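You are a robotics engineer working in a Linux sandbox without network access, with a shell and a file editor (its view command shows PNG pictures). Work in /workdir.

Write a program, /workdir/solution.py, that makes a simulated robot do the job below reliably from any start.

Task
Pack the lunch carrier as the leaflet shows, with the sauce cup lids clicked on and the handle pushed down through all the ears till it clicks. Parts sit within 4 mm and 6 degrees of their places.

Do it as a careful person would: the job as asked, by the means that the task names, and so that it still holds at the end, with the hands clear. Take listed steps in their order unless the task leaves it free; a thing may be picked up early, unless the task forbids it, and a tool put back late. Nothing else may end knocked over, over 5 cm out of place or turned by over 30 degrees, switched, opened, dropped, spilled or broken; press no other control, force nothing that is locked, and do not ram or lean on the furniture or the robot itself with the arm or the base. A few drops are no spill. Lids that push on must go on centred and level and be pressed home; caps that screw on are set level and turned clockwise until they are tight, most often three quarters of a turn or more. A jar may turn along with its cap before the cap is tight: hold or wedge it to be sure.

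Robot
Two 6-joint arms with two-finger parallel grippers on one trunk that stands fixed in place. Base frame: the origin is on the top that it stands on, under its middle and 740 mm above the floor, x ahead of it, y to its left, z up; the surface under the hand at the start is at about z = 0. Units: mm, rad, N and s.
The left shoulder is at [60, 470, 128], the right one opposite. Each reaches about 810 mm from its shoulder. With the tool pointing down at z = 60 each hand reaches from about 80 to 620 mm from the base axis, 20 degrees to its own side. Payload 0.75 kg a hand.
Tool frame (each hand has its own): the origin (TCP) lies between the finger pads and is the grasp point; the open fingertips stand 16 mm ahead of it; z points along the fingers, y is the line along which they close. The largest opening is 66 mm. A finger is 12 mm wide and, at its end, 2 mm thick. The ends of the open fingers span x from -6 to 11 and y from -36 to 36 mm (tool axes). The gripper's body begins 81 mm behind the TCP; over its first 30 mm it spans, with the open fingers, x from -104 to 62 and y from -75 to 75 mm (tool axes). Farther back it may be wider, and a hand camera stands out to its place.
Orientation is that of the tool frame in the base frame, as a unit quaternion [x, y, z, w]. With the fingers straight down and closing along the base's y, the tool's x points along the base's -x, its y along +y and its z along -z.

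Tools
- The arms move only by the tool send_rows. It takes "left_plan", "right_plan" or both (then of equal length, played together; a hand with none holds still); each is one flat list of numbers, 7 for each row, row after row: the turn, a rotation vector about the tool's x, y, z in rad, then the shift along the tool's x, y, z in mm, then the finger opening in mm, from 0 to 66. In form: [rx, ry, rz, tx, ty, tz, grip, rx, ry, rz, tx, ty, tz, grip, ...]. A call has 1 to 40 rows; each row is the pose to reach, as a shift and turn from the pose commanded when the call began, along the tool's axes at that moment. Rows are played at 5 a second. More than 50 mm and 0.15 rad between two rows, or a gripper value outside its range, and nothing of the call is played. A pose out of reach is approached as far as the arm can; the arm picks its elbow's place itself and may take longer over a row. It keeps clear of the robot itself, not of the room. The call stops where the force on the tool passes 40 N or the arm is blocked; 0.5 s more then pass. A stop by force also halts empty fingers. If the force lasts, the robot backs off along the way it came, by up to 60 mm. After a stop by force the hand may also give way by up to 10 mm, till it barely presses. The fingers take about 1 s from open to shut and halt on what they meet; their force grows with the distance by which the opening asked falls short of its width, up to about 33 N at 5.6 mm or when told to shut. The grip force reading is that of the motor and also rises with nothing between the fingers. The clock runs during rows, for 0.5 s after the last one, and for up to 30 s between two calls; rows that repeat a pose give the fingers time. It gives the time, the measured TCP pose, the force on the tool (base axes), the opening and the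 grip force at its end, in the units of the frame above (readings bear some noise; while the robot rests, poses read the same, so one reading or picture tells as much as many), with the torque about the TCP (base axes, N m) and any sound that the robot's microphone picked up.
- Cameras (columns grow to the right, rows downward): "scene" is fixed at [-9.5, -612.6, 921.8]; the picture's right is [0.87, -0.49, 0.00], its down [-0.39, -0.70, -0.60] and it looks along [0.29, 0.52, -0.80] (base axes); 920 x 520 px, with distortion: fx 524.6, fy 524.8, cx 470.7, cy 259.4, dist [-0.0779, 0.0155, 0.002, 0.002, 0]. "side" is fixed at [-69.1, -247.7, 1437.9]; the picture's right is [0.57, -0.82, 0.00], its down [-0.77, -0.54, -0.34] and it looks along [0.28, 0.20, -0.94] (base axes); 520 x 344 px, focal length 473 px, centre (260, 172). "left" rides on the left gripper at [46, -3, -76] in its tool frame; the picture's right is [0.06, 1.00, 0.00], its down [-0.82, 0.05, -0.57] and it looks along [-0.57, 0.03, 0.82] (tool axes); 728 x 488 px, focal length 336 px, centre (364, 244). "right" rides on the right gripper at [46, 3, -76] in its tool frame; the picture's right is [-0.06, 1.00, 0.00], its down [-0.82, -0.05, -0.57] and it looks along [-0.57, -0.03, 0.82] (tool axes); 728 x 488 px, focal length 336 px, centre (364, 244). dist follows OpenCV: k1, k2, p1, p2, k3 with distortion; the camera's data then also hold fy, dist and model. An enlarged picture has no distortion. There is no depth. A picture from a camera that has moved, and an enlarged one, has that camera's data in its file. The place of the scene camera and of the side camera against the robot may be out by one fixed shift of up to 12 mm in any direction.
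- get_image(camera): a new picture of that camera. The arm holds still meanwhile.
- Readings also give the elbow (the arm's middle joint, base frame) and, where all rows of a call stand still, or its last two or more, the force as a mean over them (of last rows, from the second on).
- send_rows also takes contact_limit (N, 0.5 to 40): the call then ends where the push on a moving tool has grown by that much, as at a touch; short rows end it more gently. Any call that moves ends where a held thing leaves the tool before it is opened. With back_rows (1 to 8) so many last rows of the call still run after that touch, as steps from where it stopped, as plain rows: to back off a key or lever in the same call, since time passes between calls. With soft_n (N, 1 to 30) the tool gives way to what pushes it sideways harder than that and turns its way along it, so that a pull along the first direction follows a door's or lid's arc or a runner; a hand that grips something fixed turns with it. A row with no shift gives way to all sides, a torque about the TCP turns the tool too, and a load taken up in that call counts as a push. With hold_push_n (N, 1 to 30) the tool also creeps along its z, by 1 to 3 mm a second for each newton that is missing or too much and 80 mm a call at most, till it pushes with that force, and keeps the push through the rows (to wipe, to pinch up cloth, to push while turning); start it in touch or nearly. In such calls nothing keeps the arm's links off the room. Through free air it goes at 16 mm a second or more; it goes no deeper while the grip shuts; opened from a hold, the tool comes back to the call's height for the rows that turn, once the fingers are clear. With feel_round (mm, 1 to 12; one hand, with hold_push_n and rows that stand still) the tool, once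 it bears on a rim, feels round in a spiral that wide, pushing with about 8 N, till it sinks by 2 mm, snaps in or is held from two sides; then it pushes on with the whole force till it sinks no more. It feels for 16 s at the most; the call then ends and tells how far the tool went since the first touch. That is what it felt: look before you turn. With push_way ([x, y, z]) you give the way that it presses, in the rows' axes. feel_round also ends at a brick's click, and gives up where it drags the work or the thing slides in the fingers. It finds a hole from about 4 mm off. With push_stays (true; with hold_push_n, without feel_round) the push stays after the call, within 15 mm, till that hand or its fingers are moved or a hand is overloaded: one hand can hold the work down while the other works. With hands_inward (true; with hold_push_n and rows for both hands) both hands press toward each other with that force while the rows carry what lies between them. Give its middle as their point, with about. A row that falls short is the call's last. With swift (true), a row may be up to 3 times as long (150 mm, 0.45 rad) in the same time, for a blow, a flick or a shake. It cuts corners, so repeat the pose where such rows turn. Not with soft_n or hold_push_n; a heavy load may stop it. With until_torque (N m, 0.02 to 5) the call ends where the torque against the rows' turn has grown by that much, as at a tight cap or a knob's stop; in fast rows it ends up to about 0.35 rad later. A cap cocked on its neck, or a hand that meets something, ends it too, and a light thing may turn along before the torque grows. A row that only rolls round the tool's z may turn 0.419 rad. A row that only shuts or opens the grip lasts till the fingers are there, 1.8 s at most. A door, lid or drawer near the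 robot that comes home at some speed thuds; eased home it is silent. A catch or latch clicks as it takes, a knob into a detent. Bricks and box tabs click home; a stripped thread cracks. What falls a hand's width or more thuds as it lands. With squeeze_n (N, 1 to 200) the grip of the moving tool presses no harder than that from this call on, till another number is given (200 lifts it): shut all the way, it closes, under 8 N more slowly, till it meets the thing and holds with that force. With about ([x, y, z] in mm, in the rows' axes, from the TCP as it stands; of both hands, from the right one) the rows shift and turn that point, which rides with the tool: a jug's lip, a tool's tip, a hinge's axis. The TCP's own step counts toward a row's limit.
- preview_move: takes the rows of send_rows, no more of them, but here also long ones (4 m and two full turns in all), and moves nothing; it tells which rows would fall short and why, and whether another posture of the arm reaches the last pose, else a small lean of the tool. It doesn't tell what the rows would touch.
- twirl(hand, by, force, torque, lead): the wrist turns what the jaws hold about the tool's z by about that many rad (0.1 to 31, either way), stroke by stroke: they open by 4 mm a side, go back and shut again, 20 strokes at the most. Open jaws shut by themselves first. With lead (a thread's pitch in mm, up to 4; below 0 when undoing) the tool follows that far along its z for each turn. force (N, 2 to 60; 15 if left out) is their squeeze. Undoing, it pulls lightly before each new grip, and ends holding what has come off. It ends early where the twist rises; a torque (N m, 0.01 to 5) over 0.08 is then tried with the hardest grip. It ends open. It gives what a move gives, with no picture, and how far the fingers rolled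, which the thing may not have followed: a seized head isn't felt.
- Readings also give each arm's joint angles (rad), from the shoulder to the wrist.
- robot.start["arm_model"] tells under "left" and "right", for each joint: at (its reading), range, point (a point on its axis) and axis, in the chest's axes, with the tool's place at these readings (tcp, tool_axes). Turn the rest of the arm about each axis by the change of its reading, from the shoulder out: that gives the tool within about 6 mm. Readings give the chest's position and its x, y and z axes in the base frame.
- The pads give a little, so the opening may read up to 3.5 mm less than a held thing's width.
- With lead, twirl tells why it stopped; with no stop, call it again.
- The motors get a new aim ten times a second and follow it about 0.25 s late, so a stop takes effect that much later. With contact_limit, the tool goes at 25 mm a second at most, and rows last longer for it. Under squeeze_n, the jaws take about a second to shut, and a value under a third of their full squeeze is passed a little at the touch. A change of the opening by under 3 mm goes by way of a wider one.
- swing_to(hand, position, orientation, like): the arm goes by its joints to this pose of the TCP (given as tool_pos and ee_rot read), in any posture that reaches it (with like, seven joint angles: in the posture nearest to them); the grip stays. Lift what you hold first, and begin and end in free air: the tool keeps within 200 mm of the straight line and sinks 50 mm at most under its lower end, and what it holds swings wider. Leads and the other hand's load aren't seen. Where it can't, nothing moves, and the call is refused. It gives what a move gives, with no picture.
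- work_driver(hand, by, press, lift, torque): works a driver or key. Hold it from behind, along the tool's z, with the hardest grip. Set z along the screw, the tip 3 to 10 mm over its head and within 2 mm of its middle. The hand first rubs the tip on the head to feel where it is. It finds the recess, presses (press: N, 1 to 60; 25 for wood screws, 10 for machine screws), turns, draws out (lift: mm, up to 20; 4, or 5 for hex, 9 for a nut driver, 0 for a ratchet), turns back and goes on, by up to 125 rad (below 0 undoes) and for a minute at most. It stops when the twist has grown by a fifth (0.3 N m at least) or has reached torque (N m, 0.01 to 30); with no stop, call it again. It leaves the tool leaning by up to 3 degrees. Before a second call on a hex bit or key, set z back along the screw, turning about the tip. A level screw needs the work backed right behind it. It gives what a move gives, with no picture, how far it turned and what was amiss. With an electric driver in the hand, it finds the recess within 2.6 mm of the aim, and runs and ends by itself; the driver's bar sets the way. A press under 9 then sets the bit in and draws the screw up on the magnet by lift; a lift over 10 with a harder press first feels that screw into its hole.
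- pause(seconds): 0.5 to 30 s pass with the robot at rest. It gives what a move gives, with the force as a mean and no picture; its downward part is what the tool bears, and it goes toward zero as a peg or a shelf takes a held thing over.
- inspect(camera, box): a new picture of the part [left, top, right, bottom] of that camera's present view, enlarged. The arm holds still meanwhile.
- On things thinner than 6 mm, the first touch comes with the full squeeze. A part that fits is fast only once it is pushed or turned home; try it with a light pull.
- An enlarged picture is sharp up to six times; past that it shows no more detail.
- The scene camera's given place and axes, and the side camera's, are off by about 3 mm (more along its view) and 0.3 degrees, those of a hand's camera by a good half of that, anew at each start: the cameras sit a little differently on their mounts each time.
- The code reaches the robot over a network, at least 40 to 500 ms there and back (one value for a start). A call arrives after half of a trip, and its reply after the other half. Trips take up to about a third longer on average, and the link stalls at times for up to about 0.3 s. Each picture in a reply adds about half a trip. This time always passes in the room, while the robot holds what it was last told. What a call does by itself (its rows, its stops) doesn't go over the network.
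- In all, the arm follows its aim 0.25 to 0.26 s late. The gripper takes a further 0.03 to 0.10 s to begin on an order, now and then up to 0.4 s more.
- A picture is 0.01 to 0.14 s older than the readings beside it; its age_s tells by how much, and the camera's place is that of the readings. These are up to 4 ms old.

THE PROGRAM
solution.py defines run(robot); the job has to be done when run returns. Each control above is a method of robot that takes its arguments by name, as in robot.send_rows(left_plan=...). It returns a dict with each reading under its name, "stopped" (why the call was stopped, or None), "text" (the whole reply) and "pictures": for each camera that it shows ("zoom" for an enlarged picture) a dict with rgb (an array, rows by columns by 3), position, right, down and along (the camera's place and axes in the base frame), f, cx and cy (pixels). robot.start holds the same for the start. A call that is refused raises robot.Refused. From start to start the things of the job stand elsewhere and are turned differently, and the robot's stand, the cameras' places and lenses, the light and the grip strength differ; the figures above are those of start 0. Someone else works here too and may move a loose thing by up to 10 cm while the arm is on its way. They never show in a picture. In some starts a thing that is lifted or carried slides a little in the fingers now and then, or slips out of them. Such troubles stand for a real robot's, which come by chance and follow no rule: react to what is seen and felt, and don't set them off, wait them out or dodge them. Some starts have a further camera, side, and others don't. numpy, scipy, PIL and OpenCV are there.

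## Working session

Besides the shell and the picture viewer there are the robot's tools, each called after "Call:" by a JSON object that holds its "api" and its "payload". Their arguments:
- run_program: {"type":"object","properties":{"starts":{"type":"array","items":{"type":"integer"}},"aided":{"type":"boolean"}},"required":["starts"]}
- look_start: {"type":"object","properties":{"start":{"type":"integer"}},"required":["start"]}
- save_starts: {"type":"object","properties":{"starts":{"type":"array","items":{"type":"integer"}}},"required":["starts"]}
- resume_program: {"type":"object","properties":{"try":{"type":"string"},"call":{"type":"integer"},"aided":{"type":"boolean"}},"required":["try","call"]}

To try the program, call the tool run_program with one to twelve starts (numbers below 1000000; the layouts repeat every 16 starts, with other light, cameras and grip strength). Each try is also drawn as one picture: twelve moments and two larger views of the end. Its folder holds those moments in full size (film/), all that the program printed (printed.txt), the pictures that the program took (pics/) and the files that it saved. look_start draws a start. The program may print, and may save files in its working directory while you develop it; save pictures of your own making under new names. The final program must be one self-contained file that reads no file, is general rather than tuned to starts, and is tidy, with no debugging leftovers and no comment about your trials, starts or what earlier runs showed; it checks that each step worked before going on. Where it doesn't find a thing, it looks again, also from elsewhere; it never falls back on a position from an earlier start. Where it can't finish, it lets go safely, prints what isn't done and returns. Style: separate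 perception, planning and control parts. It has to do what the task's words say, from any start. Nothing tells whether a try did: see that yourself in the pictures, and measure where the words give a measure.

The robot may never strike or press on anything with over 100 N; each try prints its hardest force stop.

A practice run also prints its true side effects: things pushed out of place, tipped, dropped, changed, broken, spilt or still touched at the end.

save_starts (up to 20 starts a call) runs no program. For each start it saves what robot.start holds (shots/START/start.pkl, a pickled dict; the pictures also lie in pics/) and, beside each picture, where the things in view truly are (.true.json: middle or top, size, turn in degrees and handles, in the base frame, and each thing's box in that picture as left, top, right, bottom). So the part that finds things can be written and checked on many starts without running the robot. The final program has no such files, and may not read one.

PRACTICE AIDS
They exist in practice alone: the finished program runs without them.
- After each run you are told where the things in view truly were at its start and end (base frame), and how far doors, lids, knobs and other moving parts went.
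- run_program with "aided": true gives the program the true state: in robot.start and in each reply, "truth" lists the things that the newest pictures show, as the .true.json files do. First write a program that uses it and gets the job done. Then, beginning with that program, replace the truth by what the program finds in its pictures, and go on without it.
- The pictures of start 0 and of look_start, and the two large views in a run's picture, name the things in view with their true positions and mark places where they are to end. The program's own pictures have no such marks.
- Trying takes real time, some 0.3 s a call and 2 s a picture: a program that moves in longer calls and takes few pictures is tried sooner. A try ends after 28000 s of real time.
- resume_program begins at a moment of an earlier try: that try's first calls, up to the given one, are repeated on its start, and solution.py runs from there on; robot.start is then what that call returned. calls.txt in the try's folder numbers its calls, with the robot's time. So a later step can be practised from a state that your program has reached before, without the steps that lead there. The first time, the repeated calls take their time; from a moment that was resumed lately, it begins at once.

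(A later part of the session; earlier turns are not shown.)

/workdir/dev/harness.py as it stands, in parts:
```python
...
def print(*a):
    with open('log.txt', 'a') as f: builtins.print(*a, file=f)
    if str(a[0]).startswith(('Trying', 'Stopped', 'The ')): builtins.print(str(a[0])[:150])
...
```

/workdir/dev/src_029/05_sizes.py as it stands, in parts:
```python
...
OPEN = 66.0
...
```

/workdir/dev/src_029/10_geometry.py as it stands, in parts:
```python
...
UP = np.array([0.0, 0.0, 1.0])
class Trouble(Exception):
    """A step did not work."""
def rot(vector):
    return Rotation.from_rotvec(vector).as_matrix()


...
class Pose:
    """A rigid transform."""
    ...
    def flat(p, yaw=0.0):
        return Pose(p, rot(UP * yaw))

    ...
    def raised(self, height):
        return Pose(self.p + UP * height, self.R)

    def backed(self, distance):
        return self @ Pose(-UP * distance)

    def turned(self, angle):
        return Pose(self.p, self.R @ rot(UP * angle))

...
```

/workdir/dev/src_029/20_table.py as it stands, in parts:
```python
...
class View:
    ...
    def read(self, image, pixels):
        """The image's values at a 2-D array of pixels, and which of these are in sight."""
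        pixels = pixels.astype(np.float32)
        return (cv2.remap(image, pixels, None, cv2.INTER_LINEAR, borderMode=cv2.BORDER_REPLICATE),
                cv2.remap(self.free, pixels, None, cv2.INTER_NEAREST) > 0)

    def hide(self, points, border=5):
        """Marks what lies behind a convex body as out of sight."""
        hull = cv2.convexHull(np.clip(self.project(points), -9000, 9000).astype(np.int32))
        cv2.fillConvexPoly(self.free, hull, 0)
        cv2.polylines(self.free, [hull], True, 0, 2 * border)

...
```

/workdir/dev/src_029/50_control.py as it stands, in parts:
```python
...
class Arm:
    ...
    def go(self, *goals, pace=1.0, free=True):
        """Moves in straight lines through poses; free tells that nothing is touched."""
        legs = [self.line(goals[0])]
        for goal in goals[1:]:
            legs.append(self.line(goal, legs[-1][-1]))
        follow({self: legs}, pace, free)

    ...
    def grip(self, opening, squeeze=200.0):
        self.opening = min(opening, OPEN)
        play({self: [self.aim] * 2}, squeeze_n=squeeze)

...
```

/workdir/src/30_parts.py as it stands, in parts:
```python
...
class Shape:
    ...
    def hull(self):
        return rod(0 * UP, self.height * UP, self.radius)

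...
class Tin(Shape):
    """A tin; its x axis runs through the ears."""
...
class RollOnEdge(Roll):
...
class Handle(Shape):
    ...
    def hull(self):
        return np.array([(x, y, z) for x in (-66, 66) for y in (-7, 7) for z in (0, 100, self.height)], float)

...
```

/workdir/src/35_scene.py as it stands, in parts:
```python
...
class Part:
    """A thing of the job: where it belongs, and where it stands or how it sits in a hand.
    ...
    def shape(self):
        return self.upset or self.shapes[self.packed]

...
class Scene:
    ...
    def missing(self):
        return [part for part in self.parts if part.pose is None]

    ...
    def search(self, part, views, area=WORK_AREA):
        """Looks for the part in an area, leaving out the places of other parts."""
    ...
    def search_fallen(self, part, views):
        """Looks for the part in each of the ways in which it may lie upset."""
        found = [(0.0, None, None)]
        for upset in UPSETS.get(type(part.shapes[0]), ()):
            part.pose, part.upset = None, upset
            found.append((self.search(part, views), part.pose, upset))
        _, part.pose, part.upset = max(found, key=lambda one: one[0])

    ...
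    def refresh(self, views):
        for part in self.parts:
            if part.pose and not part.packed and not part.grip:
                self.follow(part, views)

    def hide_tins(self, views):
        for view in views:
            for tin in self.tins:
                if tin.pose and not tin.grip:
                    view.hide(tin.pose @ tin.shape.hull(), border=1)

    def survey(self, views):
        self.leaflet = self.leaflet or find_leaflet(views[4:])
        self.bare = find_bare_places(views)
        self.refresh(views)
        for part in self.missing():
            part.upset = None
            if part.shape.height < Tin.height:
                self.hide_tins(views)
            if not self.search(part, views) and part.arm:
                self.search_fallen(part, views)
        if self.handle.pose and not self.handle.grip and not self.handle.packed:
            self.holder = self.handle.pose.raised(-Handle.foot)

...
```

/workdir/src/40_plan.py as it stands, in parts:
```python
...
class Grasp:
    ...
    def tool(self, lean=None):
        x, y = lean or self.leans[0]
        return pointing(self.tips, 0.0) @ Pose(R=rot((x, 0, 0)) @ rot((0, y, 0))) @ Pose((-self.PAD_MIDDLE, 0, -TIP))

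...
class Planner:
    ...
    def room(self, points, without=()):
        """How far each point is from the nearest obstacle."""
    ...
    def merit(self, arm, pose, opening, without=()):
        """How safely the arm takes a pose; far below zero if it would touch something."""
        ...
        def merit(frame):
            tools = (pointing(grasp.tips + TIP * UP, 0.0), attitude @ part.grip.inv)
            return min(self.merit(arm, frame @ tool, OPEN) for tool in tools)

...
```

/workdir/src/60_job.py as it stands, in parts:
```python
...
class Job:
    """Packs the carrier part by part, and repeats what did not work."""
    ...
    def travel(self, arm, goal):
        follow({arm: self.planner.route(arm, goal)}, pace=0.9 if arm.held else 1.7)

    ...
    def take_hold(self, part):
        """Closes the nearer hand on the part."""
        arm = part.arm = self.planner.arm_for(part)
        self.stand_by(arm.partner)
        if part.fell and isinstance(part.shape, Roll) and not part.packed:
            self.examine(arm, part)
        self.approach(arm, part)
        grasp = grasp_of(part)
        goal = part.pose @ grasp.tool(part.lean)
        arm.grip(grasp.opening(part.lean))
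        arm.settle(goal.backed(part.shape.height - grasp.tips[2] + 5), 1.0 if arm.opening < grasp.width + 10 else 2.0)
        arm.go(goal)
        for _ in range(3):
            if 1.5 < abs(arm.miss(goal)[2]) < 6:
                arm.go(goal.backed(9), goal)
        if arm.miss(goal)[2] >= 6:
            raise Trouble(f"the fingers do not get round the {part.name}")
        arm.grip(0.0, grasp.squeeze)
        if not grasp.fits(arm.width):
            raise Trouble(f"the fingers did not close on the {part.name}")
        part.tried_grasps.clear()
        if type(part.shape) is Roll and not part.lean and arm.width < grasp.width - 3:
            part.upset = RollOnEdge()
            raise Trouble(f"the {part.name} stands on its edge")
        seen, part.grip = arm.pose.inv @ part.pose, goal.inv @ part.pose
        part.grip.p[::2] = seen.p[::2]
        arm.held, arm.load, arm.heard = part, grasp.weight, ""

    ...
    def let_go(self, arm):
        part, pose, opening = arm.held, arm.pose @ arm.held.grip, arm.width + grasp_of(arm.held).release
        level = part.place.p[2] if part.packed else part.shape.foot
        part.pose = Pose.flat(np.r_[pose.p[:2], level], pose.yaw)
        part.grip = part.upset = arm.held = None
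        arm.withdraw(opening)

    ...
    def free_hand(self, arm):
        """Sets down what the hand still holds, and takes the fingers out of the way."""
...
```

```bash
cd /workdir && python3 - <<'E'
def sub(path,a,b):
    s=open(path).read(); assert s.count(a)==1,(path,a,s.count(a)); open(path,'w').write(s.replace(a,b))
PT,S,PL,C,J='src/30_parts.py','src/35_scene.py','src/40_plan.py','src/50_control.py','src/60_job.py'
sub(S,'''        for part in self.missing():
            part.upset = None
            if part.shape.height < Tin.height:
                self.hide_tins(views)
            if not self.search(part, views) and part.arm:
                self.search_fallen(part, views)
''','''        for part in self.parts:
            if part.pose is None:
                part.upset = None
                if not self.search(part, views) and part.arm:
                    self.search_fallen(part, views)
            if part in self.tins and part.pose and not part.grip:
                for view in views:
                    view.hide(part.pose @ part.shape.hull(), border=1)
''')
sub(S,'''    def hide_tins(self, views):
        for view in views:
            for tin in self.tins:
                if tin.pose and not tin.grip:
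                    view.hide(tin.pose @ tin.shape.hull(), border=1)

    def survey(self, views):
''','''    def survey(self, views):
        """Looks for all missing parts; the tins come first, and are then blanked out of the pictures."""
''')
sub(J,'''arm.width < grasp.width - 3:
            part.upset = RollOnEdge()
            raise Trouble(f"the {part.name} stands on its edge")''','''arm.width < grasp.width - 1.5:
            part.fell = True
            raise Trouble(f"the {part.name} does not lie flat")''')
E
cat > dev/x3.py <<'E'
# fixture: drop the rolls at odd angles, let the job right them, and compare with the truth
_adv2 = Job.advance
def true_roll(job, part):
    off = job.off
    return min((t for t in SPY.truth if t['name'] == 'spring roll'), key=lambda t: np.linalg.norm(t['centre'][:2] - part.pose.p[:2] + off[:2]))
def drop(job, part, k):
    rng = job.rng; arm = part.arm
    for _ in range(200):
        ang = rng.choice([0.7, -0.7, 0.8, -0.8, 0.0]); dish = job.dish
        if k: 
            side = rng.integers(4) * np.pi / 2; p = dish.turned(side) @ (rng.uniform(52, 72), rng.uniform(-60, 60), rng.uniform(14, 45))
        else: p = job.scene.bare[rng.integers(len(job.scene.bare))] + UP * rng.choice([4, 5, 40]); ang = ang or 0.7
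        pose = Pose.flat(p, rng.uniform(0, 6.28)) @ Pose(13 * UP, rot((ang, 0, 0))) @ Pose(-12.5 * UP); tool = pose @ part.grip.inv
        if job.planner.room(p[None] * (1, 1, 0) - 99 * UP)[0] > 62 and p[1] < -100 and 120 < p[0] < 400 and job.planner.merit(arm, tool, OPEN) > 22 and (not k or np.linalg.norm(p - job.lastp) > 110): break
    job.lastp = p
    arm.go(arm.pose.raised(55)); job.travel(arm, tool.raised(60)); arm.go(tool)
    print('DROP', k, round(ang, 1), p); job.let_go(arm); part.fell = True
def adv2(job):
    if job.table and not job.scene.missing() and not hasattr(job, 'off'):
        job.rng = np.random.default_rng(int(job.scene.tins[0].pose.p[0] * 100)); job.rolls = job.scene.in_order[6:8]; job.rounds = 0; job.next = 0
        T = {t['name']: t for _, _, _, r in SPY.log for t in r.get('truth') or []}
        job.off = (job.scene.tins[0].pose.p - T['teal tin']['centre']) * (1, 1, 0); d = T['square dish']; job.dish = Pose.flat(d['centre'] * np.array([1, 1, 0]) + job.off, np.radians(d['yaw']))
    _adv2(job)
Job.advance = adv2
def pack(job, _):
    part = job.rolls[job.next]
    job.take_hold(part); t = true_roll(job, part)
    print('HOLD', job.next, type(part.shape).__name__, getattr(part.shape, 'rolled', ''), 'z %.1f' % part.pose.p[2], 'lean', part.lean, 'width', part.arm.width, '| true tilt', t['tilt'], 'z', t['centre'][2], '#', SPY.n)
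    if part.lean or part.upset:
        part.arm.go(part.arm.pose.backed(30)); return job.free_hand(part.arm)
    if job.rounds == 3:
        job.free_hand(part.arm)
        if job.next: raise Enough
    else: drop(job, part, job.next)
    job.next = 1 - job.next
    if job.next == 0:
        job.rounds += 1
        for r in job.rolls: r.pose = None
Job.pack = pack
_rs = Part.refit_side
def rs(s, views):
    n = len(FITS); r = _rs(s, views); sh = [max(a['share'], b['share']) for a, b in zip(FITS[n::2], FITS[n + 1::2])]
    t = min((t for t in SPY.truth if t['name'] == 'spring roll'), key=lambda t: np.linalg.norm(t['centre'][:2] - s.pose.p[:2]))
    print('SIDE fit%d v%d' % (n, len(views)), np.round(100 * np.array(sh[:4])), 'true tilt', t['tilt'], 'z', t['centre'][2]); return r
Part.refit_side = rs
E
dev/mk.sh 99 - 0 dev/x3.py && echo built
```

```text
built
```

Call:
{"api": "run_program", "payload": {"starts": [52,55,39,47,43,44,41,34], "aided": true}}

```text
start 52: the program ran to its end; ended at 1063 s after 596 calls; force stops 2, the hardest at 44 N; side effects: none; picture: runs/030_start52/film.png
truly, at the start (base frame, mm): teal tin middle [243.0, -42.0, 26.0], turned -76.0 degrees; cream tin middle [219.0, 134.0, 26.0], turned 91.0 degrees; yellow tin middle [426.0, 83.0, 26.0], turned 68.0 degrees; tin lid middle [485.0, -368.0, 17.0], turned -55.0 degrees; sauce cup middle [328.0, 353.0, 16.0], turned 160.0 degrees; spring roll middle [283.0, -377.0, 13.0], turned 29.0 degrees; sauce cup middle [358.0, 279.0, 16.0], turned 91.0 degrees; spring roll middle [303.0, -227.0, 17.0], turned 109.0 degrees; sauce cup lid middle [487.0, 298.0, 6.0], turned -100.0 degrees; sauce cup lid middle [173.0, 264.0, 6.0], turned -145.0 degrees; carrier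 handle middle [426.0, -125.0, 107.0], turned -113.0 degrees; square dish middle [266.0, -257.0, 4.0], turned -87.0 degrees; leaflet middle [652.0, 253.0, 133.0], turned -87.0 degrees
truly, at the end (base frame, mm): teal tin middle [243.0, -42.0, 26.0], turned -76.0 degrees; cream tin middle [219.0, 134.0, 26.0], turned 91.0 degrees; yellow tin middle [426.0, 83.0, 26.0], turned 68.0 degrees; tin lid middle [485.0, -368.0, 17.0], turned -55.0 degrees; sauce cup middle [328.0, 353.0, 16.0], turned 160.0 degrees; spring roll middle [220.0, -576.0, 13.0], turned -120.0 degrees; sauce cup middle [358.0, 279.0, 16.0], turned 91.0 degrees; spring roll middle [236.0, -302.0, 19.0], turned -110.0 degrees; sauce cup lid middle [487.0, 298.0, 6.0], turned -100.0 degrees; sauce cup lid middle [173.0, 264.0, 6.0], turned -145.0 degrees; carrier handle middle [440.0, -123.0, 107.0], turned -111.0 degrees; square dish middle [266.0, -257.0, 4.0], turned -87.0 degrees; handle holder middle [435.0, -122.0, 25.0], turned -111.0 degrees; leaflet middle [652.0, 253.0, 133.0], turned -87.0 degrees
Trying again: stopped in row 11 (right hand): the held thing left the tool; the commanded pose is now the measured one
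Trying again: stopped in row 7 (right hand): the force on the tool passed its limit at 44 N (the readings are from after the stop); the commanded pose
Trying again: stopped in row 9 (right hand): the force on the tool passed its limit at 44 N (the readings are from after the stop); the commanded pose
Trying again: the spring roll is not to be seen
sur 1 rec sur 1 rec 1 rec 1 1 1 sur 1 1 rec sur 1 1 1 sur 1 1 1 sur 1 1 | calls 596 real 1073

start 55: the program ran to its end; ended at 1308 s after 761 calls; force stops 0; side effects: none; picture: runs/030_start55/film.png
truly, at the start (base frame, mm): teal tin middle [181.0, -75.0, 26.0], turned -28.0 degrees; cream tin middle [163.0, 140.0, 26.0], turned -172.0 degrees; yellow tin middle [379.0, 122.0, 26.0], turned -89.0 degrees; tin lid middle [536.0, -386.0, 17.0], turned 61.0 degrees; sauce cup middle [316.0, 261.0, 16.0], turned -121.0 degrees; spring roll middle [82.0, -263.0, 13.0], turned -4.0 degrees; sauce cup middle [479.0, 290.0, 16.0], turned 86.0 degrees; spring roll middle [277.0, -279.0, 17.0], turned -41.0 degrees; sauce cup lid middle [400.0, 293.0, 6.0], turned -108.0 degrees; sauce cup lid middle [202.0, 343.0, 6.0], turned -83.0 degrees; carrier handle middle [425.0, -159.0, 107.0], turned -88.0 degrees; square dish middle [278.0, -259.0, 4.0], turned -82.0 degrees; leaflet middle [660.0, 143.0, 133.0], turned -92.0 degrees
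truly, at the end (base frame, mm): teal tin middle [181.0, -75.0, 26.0], turned -28.0 degrees; cream tin middle [163.0, 140.0, 26.0], turned -172.0 degrees; yellow tin middle [379.0, 122.0, 26.0], turned -89.0 degrees; tin lid middle [536.0, -386.0, 17.0], turned 61.0 degrees; sauce cup middle [316.0, 261.0, 16.0], turned -121.0 degrees; spring roll middle [421.0, -582.0, 13.0], turned 158.0 degrees; sauce cup middle [479.0, 290.0, 16.0], turned 86.0 degrees; spring roll middle [368.0, -378.0, 13.0], turned -27.0 degrees; sauce cup lid middle [400.0, 293.0, 6.0], turned -108.0 degrees; sauce cup lid middle [202.0, 343.0, 6.0], turned -83.0 degrees; carrier handle middle [425.0, -159.0, 107.0], turned -88.0 degrees; square dish middle [278.0, -258.0, 4.0], turned -82.0 degrees; handle holder middle [428.0, -159.0, 25.0], turned -88.0 degrees
Trying again: stopped in row 18 (right hand): the held thing left the tool; the commanded pose is now the measured one
Trying again: a pose is out of reach
Trying again: a pose is out of reach
Trying again: a pose is out of reach
Trying again: a pose is out of reach
Trying again: a pose is out of reach
Trying again: a pose is out of reach
Trying again: a pose is out of reach
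Trying again: a pose is out of reach
Trying again: stopped in row 12 (right hand): the held thing left the tool; the commanded pose is now the measured one
Trying again: the spring roll is not to be seen
sur 1 1 sur 1 1 sur 1 1 1 rec sur 1 rec 1 rec 1 rec 1 rec 1 rec 1 rec 1 rec 1 rec 1 1 sur 1 1 rec sur 1 1 rec sur 1 | calls 761 real 1244

start 39: the program ran to its end; ended at 1342 s after 721 calls; force stops 0; side effects: none; picture: runs/030_start39/film.png
truly, at the start (base frame, mm): teal tin middle [181.0, -75.0, 26.0], turned -28.0 degrees; cream tin middle [163.0, 140.0, 26.0], turned -172.0 degrees; yellow tin middle [379.0, 122.0, 26.0], turned -89.0 degrees; tin lid middle [536.0, -386.0, 17.0], turned 61.0 degrees; sauce cup middle [316.0, 261.0, 16.0], turned -121.0 degrees; spring roll middle [82.0, -263.0, 13.0], turned -4.0 degrees; sauce cup middle [479.0, 290.0, 16.0], turned 86.0 degrees; spring roll middle [277.0, -279.0, 17.0], turned -41.0 degrees; sauce cup lid middle [400.0, 293.0, 6.0], turned -108.0 degrees; sauce cup lid middle [202.0, 343.0, 6.0], turned -83.0 degrees; carrier handle middle [425.0, -159.0, 107.0], turned -88.0 degrees; square dish middle [278.0, -259.0, 4.0], turned -82.0 degrees; leaflet middle [660.0, 143.0, 133.0], turned -92.0 degrees
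truly, at the end (base frame, mm): teal tin middle [181.0, -75.0, 26.0], turned -28.0 degrees; cream tin middle [163.0, 140.0, 26.0], turned -172.0 degrees; yellow tin middle [379.0, 122.0, 26.0], turned -89.0 degrees; tin lid middle [536.0, -386.0, 17.0], turned 61.0 degrees; sauce cup middle [316.0, 261.0, 16.0], turned -121.0 degrees; spring roll middle [366.0, -635.0, 13.0], turned 171.0 degrees; sauce cup middle [479.0, 290.0, 16.0], turned 86.0 degrees; spring roll middle [223.0, -287.0, 20.0], turned 13.0 degrees; sauce cup lid middle [400.0, 293.0, 6.0], turned -108.0 degrees; sauce cup lid middle [202.0, 343.0, 6.0], turned -83.0 degrees; carrier handle middle [425.0, -159.0, 107.0], turned -88.0 degrees; square dish middle [278.0, -259.0, 4.0], turned -82.0 degrees; handle holder middle [428.0, -159.0, 25.0], turned -88.0 degrees
Trying again: not to be seen: spring roll
Trying again: not to be seen: spring roll
Trying again: not to be seen: spring roll
Trying again: not to be seen: spring roll
Trying again: not to be seen: spring roll
Trying again: not to be seen: spring roll
Trying again: not to be seen: spring roll
Trying again: not to be seen: spring roll
Trying again: not to be seen: spring roll
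Trying again: not to be seen: spring roll
Trying again: not to be seen: spring roll
Trying again: not to be seen: spring roll
Trying again: not to be seen: spring roll
Trying again: not to be seen: spring roll
Stopped: not to be seen: spring roll. Not done: teal tin, sauce cup, sauce cup, sauce cup lid, sauce cup lid, cream tin, spring roll, spring roll, yel
sur 1 1 sur 1 1 1 sur rec sur rec sur rec sur rec sur rec sur rec sur rec sur rec sur rec sur rec sur rec sur rec sur rec sur rec sur | calls 721 real 1374

start 47: the program ran to its end; ended at 1629 s after 914 calls; force stops 0; side effects: none; picture: runs/030_start47/film.png
truly, at the start (base frame, mm): teal tin middle [220.0, 35.0, 26.0], turned -42.0 degrees; cream tin middle [221.0, 222.0, 26.0], turned 82.0 degrees; yellow tin middle [423.0, 127.0, 26.0], turned 171.0 degrees; tin lid middle [463.0, -246.0, 17.0], turned 7.0 degrees; sauce cup middle [291.0, 454.0, 16.0], turned 11.0 degrees; spring roll middle [182.0, -233.0, 13.0], turned 1.0 degrees; sauce cup middle [392.0, 338.0, 16.0], turned 88.0 degrees; spring roll middle [319.0, -287.0, 13.0], turned -8.0 degrees; sauce cup lid middle [418.0, 430.0, 6.0], turned 157.0 degrees; sauce cup lid middle [110.0, 309.0, 6.0], turned 92.0 degrees; carrier handle middle [423.0, -66.0, 107.0], turned -77.0 degrees; leaflet middle [638.0, 190.0, 133.0], turned -84.0 degrees
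truly, at the end (base frame, mm): teal tin middle [220.0, 35.0, 26.0], turned -42.0 degrees; cream tin middle [221.0, 222.0, 26.0], turned 82.0 degrees; yellow tin middle [423.0, 127.0, 26.0], turned 171.0 degrees; tin lid middle [463.0, -246.0, 17.0], turned 7.0 degrees; sauce cup middle [291.0, 454.0, 16.0], turned 11.0 degrees; spring roll middle [384.0, -227.0, 14.0], turned 68.0 degrees; sauce cup middle [392.0, 338.0, 16.0], turned 88.0 degrees; spring roll middle [277.0, -478.0, 14.0], turned -57.0 degrees; sauce cup lid middle [418.0, 430.0, 6.0], turned 157.0 degrees; sauce cup lid middle [110.0, 309.0, 6.0], turned 92.0 degrees; carrier handle middle [423.0, -66.0, 107.0], turned -77.0 degrees; square dish middle [257.0, -145.0, 4.0], turned -90.0 degrees; handle holder middle [426.0, -65.0, 25.0], turned -77.0 degrees
Trying again: the right hand does not get at the spring roll
Trying again: the right hand does not get at the spring roll
Trying again: the right hand does not get at the spring roll
Trying again: the right hand does not get at the spring roll
Trying again: the right hand does not get at the spring roll
Trying again: the right hand does not get at the spring roll
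Trying again: the right hand does not get at the spring roll
Trying again: the right hand does not get at the spring roll
Trying again: the right hand does not get at the spring roll
Trying again: the right hand does not get at the spring roll
Trying again: the right hand does not get at the spring roll
Trying again: the right hand does not get at the spring roll
Trying again: the right hand does not get at the spring roll
Trying again: the right hand does not get at the spring roll
Stopped: the right hand does not get at the spring roll. Not done: teal tin, sauce cup, sauce cup, sauce cup lid, sauce cup lid, cream tin, spring rol
sur 1 1 sur 1 1 1 sur 1 rec sur 1 rec sur 1 rec sur 1 rec sur 1 rec sur 1 rec sur 1 rec sur 1 rec sur 1 rec sur 1 rec sur 1 rec sur 1 rec sur 1 rec sur 1 rec sur 1 | calls 914 real 1622

start 43: the program ran to its end; ended at 1358 s after 724 calls; force stops 0; side effects: none; picture: runs/030_start43/film.png
truly, at the start (base frame, mm): teal tin middle [224.0, -47.0, 26.0], turned 86.0 degrees; cream tin middle [125.0, 151.0, 26.0], turned 38.0 degrees; yellow tin middle [433.0, 53.0, 26.0], turned -95.0 degrees; tin lid middle [384.0, -466.0, 17.0], turned 59.0 degrees; sauce cup middle [308.0, 148.0, 16.0], turned 49.0 degrees; spring roll middle [110.0, -262.0, 13.0], turned -19.0 degrees; sauce cup middle [286.0, 415.0, 16.0], turned 162.0 degrees; spring roll middle [257.0, -235.0, 17.0], turned 162.0 degrees; sauce cup lid middle [141.0, 327.0, 6.0], turned 55.0 degrees; sauce cup lid middle [428.0, 277.0, 6.0], turned 45.0 degrees; carrier handle middle [457.0, -171.0, 107.0], turned -95.0 degrees; square dish middle [274.0, -265.0, 4.0], turned -69.0 degrees; leaflet middle [655.0, 118.0, 133.0], turned -95.0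 degrees
truly, at the end (base frame, mm): teal tin middle [224.0, -47.0, 26.0], turned 86.0 degrees; cream tin middle [125.0, 151.0, 26.0], turned 38.0 degrees; yellow tin middle [433.0, 53.0, 26.0], turned -95.0 degrees; tin lid middle [384.0, -466.0, 17.0], turned 59.0 degrees; sauce cup middle [308.0, 148.0, 16.0], turned 49.0 degrees; spring roll middle [223.0, -293.0, 19.0], turned -16.0 degrees; sauce cup middle [286.0, 415.0, 16.0], turned 162.0 degrees; spring roll middle [205.0, -628.0, 14.0], turned -165.0 degrees; sauce cup lid middle [141.0, 327.0, 6.0], turned 55.0 degrees; sauce cup lid middle [428.0, 277.0, 6.0], turned 45.0 degrees; carrier handle middle [457.0, -171.0, 107.0], turned -95.0 degrees; square dish middle [269.0, -277.0, 4.0], turned -70.0 degrees; handle holder middle [460.0, -171.0, 25.0], turned -95.0 degrees
Trying again: a pose is out of reach
Trying again: a pose is out of reach
Trying again: a pose is out of reach
Trying again: stopped in row 9 (right hand): the held thing left the tool; the commanded pose is now the measured one
Trying again: not to be seen: spring roll
Trying again: not to be seen: spring roll
Trying again: not to be seen: spring roll
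Trying again: not to be seen: spring roll
Trying again: not to be seen: spring roll
Trying again: not to be seen: spring roll
Trying again: not to be seen: spring roll
Trying again: not to be seen: spring roll
Trying again: not to be seen: spring roll
Trying again: not to be seen: spring roll
Stopped: not to be seen: spring roll. Not done: teal tin, sauce cup, sauce cup, sauce cup lid, sauce cup lid, cream tin, spring roll, spring roll, yel
sur 1 1 sur 1 rec 1 rec 1 rec 1 1 1 rec sur 1 sur rec sur rec sur rec sur rec sur rec sur rec sur rec sur rec sur rec sur rec sur | calls 724 real 1369

start 44: the program ran to its end; ended at 1085 s after 582 calls; force stops 0; side effects: none; picture: runs/030_start44/film.png
truly, at the start (base frame, mm): teal tin middle [206.0, -64.0, 26.0], turned 8.0 degrees; cream tin middle [180.0, 123.0, 26.0], turned -66.0 degrees; yellow tin middle [440.0, 52.0, 26.0], turned 21.0 degrees; tin lid middle [427.0, -458.0, 17.0], turned -146.0 degrees; sauce cup middle [327.0, 256.0, 16.0], turned 176.0 degrees; spring roll middle [259.0, -276.0, 17.0], turned 82.0 degrees; sauce cup middle [125.0, 254.0, 16.0], turned 179.0 degrees; spring roll middle [251.0, -404.0, 13.0], turned 158.0 degrees; sauce cup lid middle [409.0, 295.0, 6.0], turned -72.0 degrees; sauce cup lid middle [300.0, 405.0, 6.0], turned 91.0 degrees; carrier handle middle [411.0, -172.0, 107.0], turned -69.0 degrees; square dish middle [226.0, -262.0, 4.0], turned -96.0 degrees; handle holder middle [413.0, -171.0, 25.0], turned -69.0 degrees; leaflet middle [667.0, 82.0, 133.0], turned -91.0 degrees
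truly, at the end (base frame, mm): teal tin middle [206.0, -64.0, 26.0], turned 8.0 degrees; cream tin middle [180.0, 123.0, 26.0], turned -66.0 degrees; yellow tin middle [440.0, 52.0, 26.0], turned 21.0 degrees; tin lid middle [427.0, -458.0, 17.0], turned -146.0 degrees; sauce cup middle [327.0, 256.0, 16.0], turned 176.0 degrees; spring roll middle [271.0, -289.0, 18.0], turned 80.0 degrees; sauce cup middle [125.0, 254.0, 16.0], turned 179.0 degrees; spring roll middle [295.0, -624.0, 14.0], turned -57.0 degrees; sauce cup lid middle [409.0, 295.0, 6.0], turned -72.0 degrees; sauce cup lid middle [300.0, 405.0, 6.0], turned 91.0 degrees; carrier handle middle [411.0, -172.0, 107.0], turned -69.0 degrees; square dish middle [226.0, -262.0, 4.0], turned -96.0 degrees; handle holder middle [413.0, -171.0, 25.0], turned -69.0 degrees
Trying again: not to be seen: spring roll
Trying again: not to be seen: spring roll
Trying again: not to be seen: spring roll
Trying again: not to be seen: spring roll
Trying again: not to be seen: spring roll
Trying again: not to be seen: spring roll
Trying again: not to be seen: spring roll
Trying again: not to be seen: spring roll
Trying again: not to be seen: spring roll
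Trying again: not to be seen: spring roll
Trying again: not to be seen: spring roll
Trying again: not to be seen: spring roll
Trying again: not to be seen: spring roll
Trying again: not to be seen: spring roll
Stopped: not to be seen: spring roll. Not done: teal tin, sauce cup, sauce cup, sauce cup lid, sauce cup lid, cream tin, spring roll, spring roll, yel
sur 1 1 sur rec sur rec sur rec sur rec sur rec sur rec sur rec sur rec sur rec sur rec sur rec sur rec sur rec sur rec sur | calls 582 real 1158

start 41: the program ran to its end; ended at 1367 s after 764 calls; force stops 0; side effects: none; picture: runs/030_start41/film.png
truly, at the start (base frame, mm): teal tin middle [225.0, -68.0, 26.0], turned -90.0 degrees; cream tin middle [181.0, 121.0, 26.0], turned -98.0 degrees; yellow tin middle [446.0, 74.0, 26.0], turned -147.0 degrees; tin lid middle [534.0, -383.0, 17.0], turned 112.0 degrees; sauce cup middle [163.0, 253.0, 16.0], turned -60.0 degrees; spring roll middle [293.0, -272.0, 17.0], turned -165.0 degrees; sauce cup middle [318.0, 309.0, 16.0], turned -116.0 degrees; spring roll middle [110.0, -197.0, 13.0], turned -152.0 degrees; sauce cup lid middle [236.0, 401.0, 6.0], turned 123.0 degrees; sauce cup lid middle [445.0, 218.0, 6.0], turned 153.0 degrees; carrier handle middle [427.0, -184.0, 107.0], turned -103.0 degrees; square dish middle [260.0, -229.0, 4.0], turned -81.0 degrees; handle holder middle [429.0, -185.0, 25.0], turned -103.0 degrees; leaflet middle [676.0, 158.0, 133.0], turned -89.0 degrees
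truly, at the end (base frame, mm): teal tin middle [225.0, -68.0, 26.0], turned -90.0 degrees; cream tin middle [181.0, 121.0, 26.0], turned -98.0 degrees; yellow tin middle [446.0, 74.0, 26.0], turned -147.0 degrees; tin lid middle [534.0, -383.0, 17.0], turned 112.0 degrees; sauce cup middle [163.0, 253.0, 16.0], turned -60.0 degrees; spring roll middle [369.0, -496.0, 13.0], turned 78.0 degrees; sauce cup middle [318.0, 309.0, 16.0], turned -116.0 degrees; spring roll middle [185.0, -271.0, 17.0], turned 66.0 degrees; sauce cup lid middle [236.0, 401.0, 6.0], turned 123.0 degrees; sauce cup lid middle [445.0, 218.0, 6.0], turned 153.0 degrees; carrier handle middle [427.0, -184.0, 107.0], turned -103.0 degrees; square dish middle [260.0, -229.0, 4.0], turned -81.0 degrees; handle holder middle [429.0, -185.0, 25.0], turned -103.0 degrees
Trying again: stopped in row 10 (right hand): the held thing left the tool; the commanded pose is now the measured one
Trying again: the spring roll is not to be seen
Trying again: not to be seen: spring roll
Trying again: the right arm does not reach that far
Trying again: the spring roll is not to be seen
sur 1 rec sur 1 1 rec sur 1 1 sur rec sur 1 1 1 rec 1 sur 1 1 1 1 sur 1 1 1 rec sur 1 | calls 764 real 1343

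start 34: the program ran to its end; ended at 790 s after 424 calls; force stops 0; side effects: none; picture: runs/030_start34/film.png
truly, at the start (base frame, mm): teal tin middle [261.0, -38.0, 26.0], turned -94.0 degrees; cream tin middle [95.0, 154.0, 26.0], turned -96.0 degrees; yellow tin middle [467.0, 74.0, 26.0], turned 178.0 degrees; tin lid middle [297.0, -415.0, 17.0], turned -145.0 degrees; sauce cup middle [326.0, 311.0, 16.0], turned 104.0 degrees; spring roll middle [147.0, -329.0, 13.0], turned 26.0 degrees; sauce cup middle [320.0, 142.0, 16.0], turned -54.0 degrees; spring roll middle [127.0, -151.0, 13.0], turned 17.0 degrees; sauce cup lid middle [438.0, 294.0, 6.0], turned -97.0 degrees; sauce cup lid middle [453.0, 193.0, 6.0], turned 42.0 degrees; carrier handle middle [416.0, -135.0, 107.0], turned -73.0 degrees; handle holder middle [418.0, -134.0, 25.0], turned -73.0 degrees; square dish middle [257.0, -245.0, 4.0], turned -90.0 degrees; leaflet middle [676.0, 137.0, 133.0], turned -91.0 degrees
truly, at the end (base frame, mm): teal tin middle [261.0, -38.0, 26.0], turned -94.0 degrees; cream tin middle [95.0, 154.0, 26.0], turned -96.0 degrees; yellow tin middle [467.0, 74.0, 26.0], turned 178.0 degrees; tin lid middle [297.0, -415.0, 17.0], turned -145.0 degrees; sauce cup middle [326.0, 311.0, 16.0], turned 104.0 degrees; spring roll middle [325.0, -619.0, 13.0], turned 43.0 degrees; sauce cup middle [320.0, 142.0, 16.0], turned -54.0 degrees; spring roll middle [247.0, -205.0, 17.0], turned -7.0 degrees; sauce cup lid middle [438.0, 294.0, 6.0], turned -97.0 degrees; sauce cup lid middle [453.0, 193.0, 6.0], turned 42.0 degrees; carrier handle middle [416.0, -135.0, 107.0], turned -73.0 degrees; square dish middle [257.0, -245.0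, 4.0], turned -90.0 degrees
Trying again: not to be seen: spring roll
sur 1 1 sur 1 1 1 sur 1 1 sur rec sur 1 1 | calls 424 real 812
```

```bash
cd /workdir && ls runs | tail -12 && wc -l src/*.py && cat dev/x3.py && cat dev/mk.sh
```

```text
026_start60
029_start52
029_start53
029_start55
030_start34
030_start39
030_start41
030_start43
030_start44
030_start47
030_start52
030_start55
    15 src/00_head.py
    11 src/05_sizes.py
   241 src/10_geometry.py
   242 src/20_table.py
   532 src/30_parts.py
   244 src/35_scene.py
   266 src/40_plan.py
   222 src/50_control.py
   365 src/60_job.py
  2138 total
# fixture: drop the rolls at odd angles, let the job right them, and compare with the truth
_adv2 = Job.advance
def true_roll(job, part):
    off = job.off
    return min((t for t in SPY.truth if t['name'] == 'spring roll'), key=lambda t: np.linalg.norm(t['centre'][:2] - part.pose.p[:2] + off[:2]))
def drop(job, part, k):
    rng = job.rng; arm = part.arm
    for _ in range(200):
        ang = rng.choice([0.7, -0.7, 0.8, -0.8, 0.0]); dish = job.dish
        if k: 
            side = rng.integers(4) * np.pi / 2; p = dish.turned(side) @ (rng.uniform(52, 72), rng.uniform(-60, 60), rng.uniform(14, 45))
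        else: p = job.scene.bare[rng.integers(len(job.scene.bare))] + UP * rng.choice([4, 5, 40]); ang = ang or 0.7
        pose = Pose.flat(p, rng.uniform(0, 6.28)) @ Pose(13 * UP, rot((ang, 0, 0))) @ Pose(-12.5 * UP); tool = pose @ part.grip.inv
        if job.planner.room(p[None] * (1, 1, 0) - 99 * UP)[0] > 62 and p[1] < -100 and 120 < p[0] < 400 and job.planner.merit(arm, tool, OPEN) > 22 and (not k or np.linalg.norm(p - job.lastp) > 110): break
    job.lastp = p
    arm.go(arm.pose.raised(55)); job.travel(arm, tool.raised(60)); arm.go(tool)
    print('DROP', k, round(ang, 1), p); job.let_go(arm); part.fell = True
def adv2(job):
    if job.table and not job.scene.missing() and not hasattr(job, 'off'):
        job.rng = np.random.default_rng(int(job.scene.tins[0].pose.p[0] * 100)); job.rolls = job.scene.in_order[6:8]; job.rounds = 0; job.next = 0
        T = {t['name']: t for _, _, _, r in SPY.log for t in r.get('truth') or []}
        job.off = (job.scene.tins[0].pose.p - T['teal tin']['centre']) * (1, 1, 0); d = T['square dish']; job.dish = Pose.flat(d['centre'] * np.array([1, 1, 0]) + job.off, np.radians(d['yaw']))
    _adv2(job)
Job.advance = adv2
def pack(job, _):
    part = job.rolls[job.next]
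    job.take_hold(part); t = true_roll(job, part)
    print('HOLD', job.next, type(part.shape).__name__, getattr(part.shape, 'rolled', ''), 'z %.1f' % part.pose.p[2], 'lean', part.lean, 'width', part.arm.width, '| true tilt', t['tilt'], 'z', t['centre'][2], '#', SPY.n)
    if part.lean or part.upset:
        part.arm.go(part.arm.pose.backed(30)); return job.free_hand(part.arm)
    if job.rounds == 3:
        job.free_hand(part.arm)
        if job.next: raise Enough
    else: drop(job, part, job.next)
    job.next = 1 - job.next
    if job.next == 0:
        job.rounds += 1
        for r in job.rolls: r.pose = None
Job.pack = pack
_rs = Part.refit_side
def rs(s, views):
    n = len(FITS); r = _rs(s, views); sh = [max(a['share'], b['share']) for a, b in zip(FITS[n::2], FITS[n + 1::2])]
    t = min((t for t in SPY.truth if t['name'] == 'spring roll'), key=lambda t: np.linalg.norm(t['centre'][:2] - s.pose.p[:2]))
    print('SIDE fit%d v%d' % (n, len(views)), np.round(100 * np.array(sh[:4])), 'true tilt', t['tilt'], 'z', t['centre'][2]); return r
Part.refit_side = rs
#!/bin/bash
# mk.sh [last step] [run dir] [first step] [extra file]
cd /workdir; cat src/[0-6]*.py dev/harness.py $4 > solution.py
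echo "LAST = ${1:-99}" >> solution.py
if [ -n "$2" ] && [ "$2" != "-" ]; then echo "RESUME = ('$2', $3)" >> solution.py; else echo "RESUME = None" >> solution.py; fi
python3 -c "import runpy; runpy.run_path('solution.py')"
```

```bash
cd /workdir && for s in 52 55 47; do echo == $s; ls runs/030_$s* ; done | head -40
```

```text
== 52
== 55
== 47ls: cannot access 'runs/030_52*': No such file or directory
ls: cannot access 'runs/030_55*': No such file or directory
ls: cannot access 'runs/030_47*': No such file or directory
```

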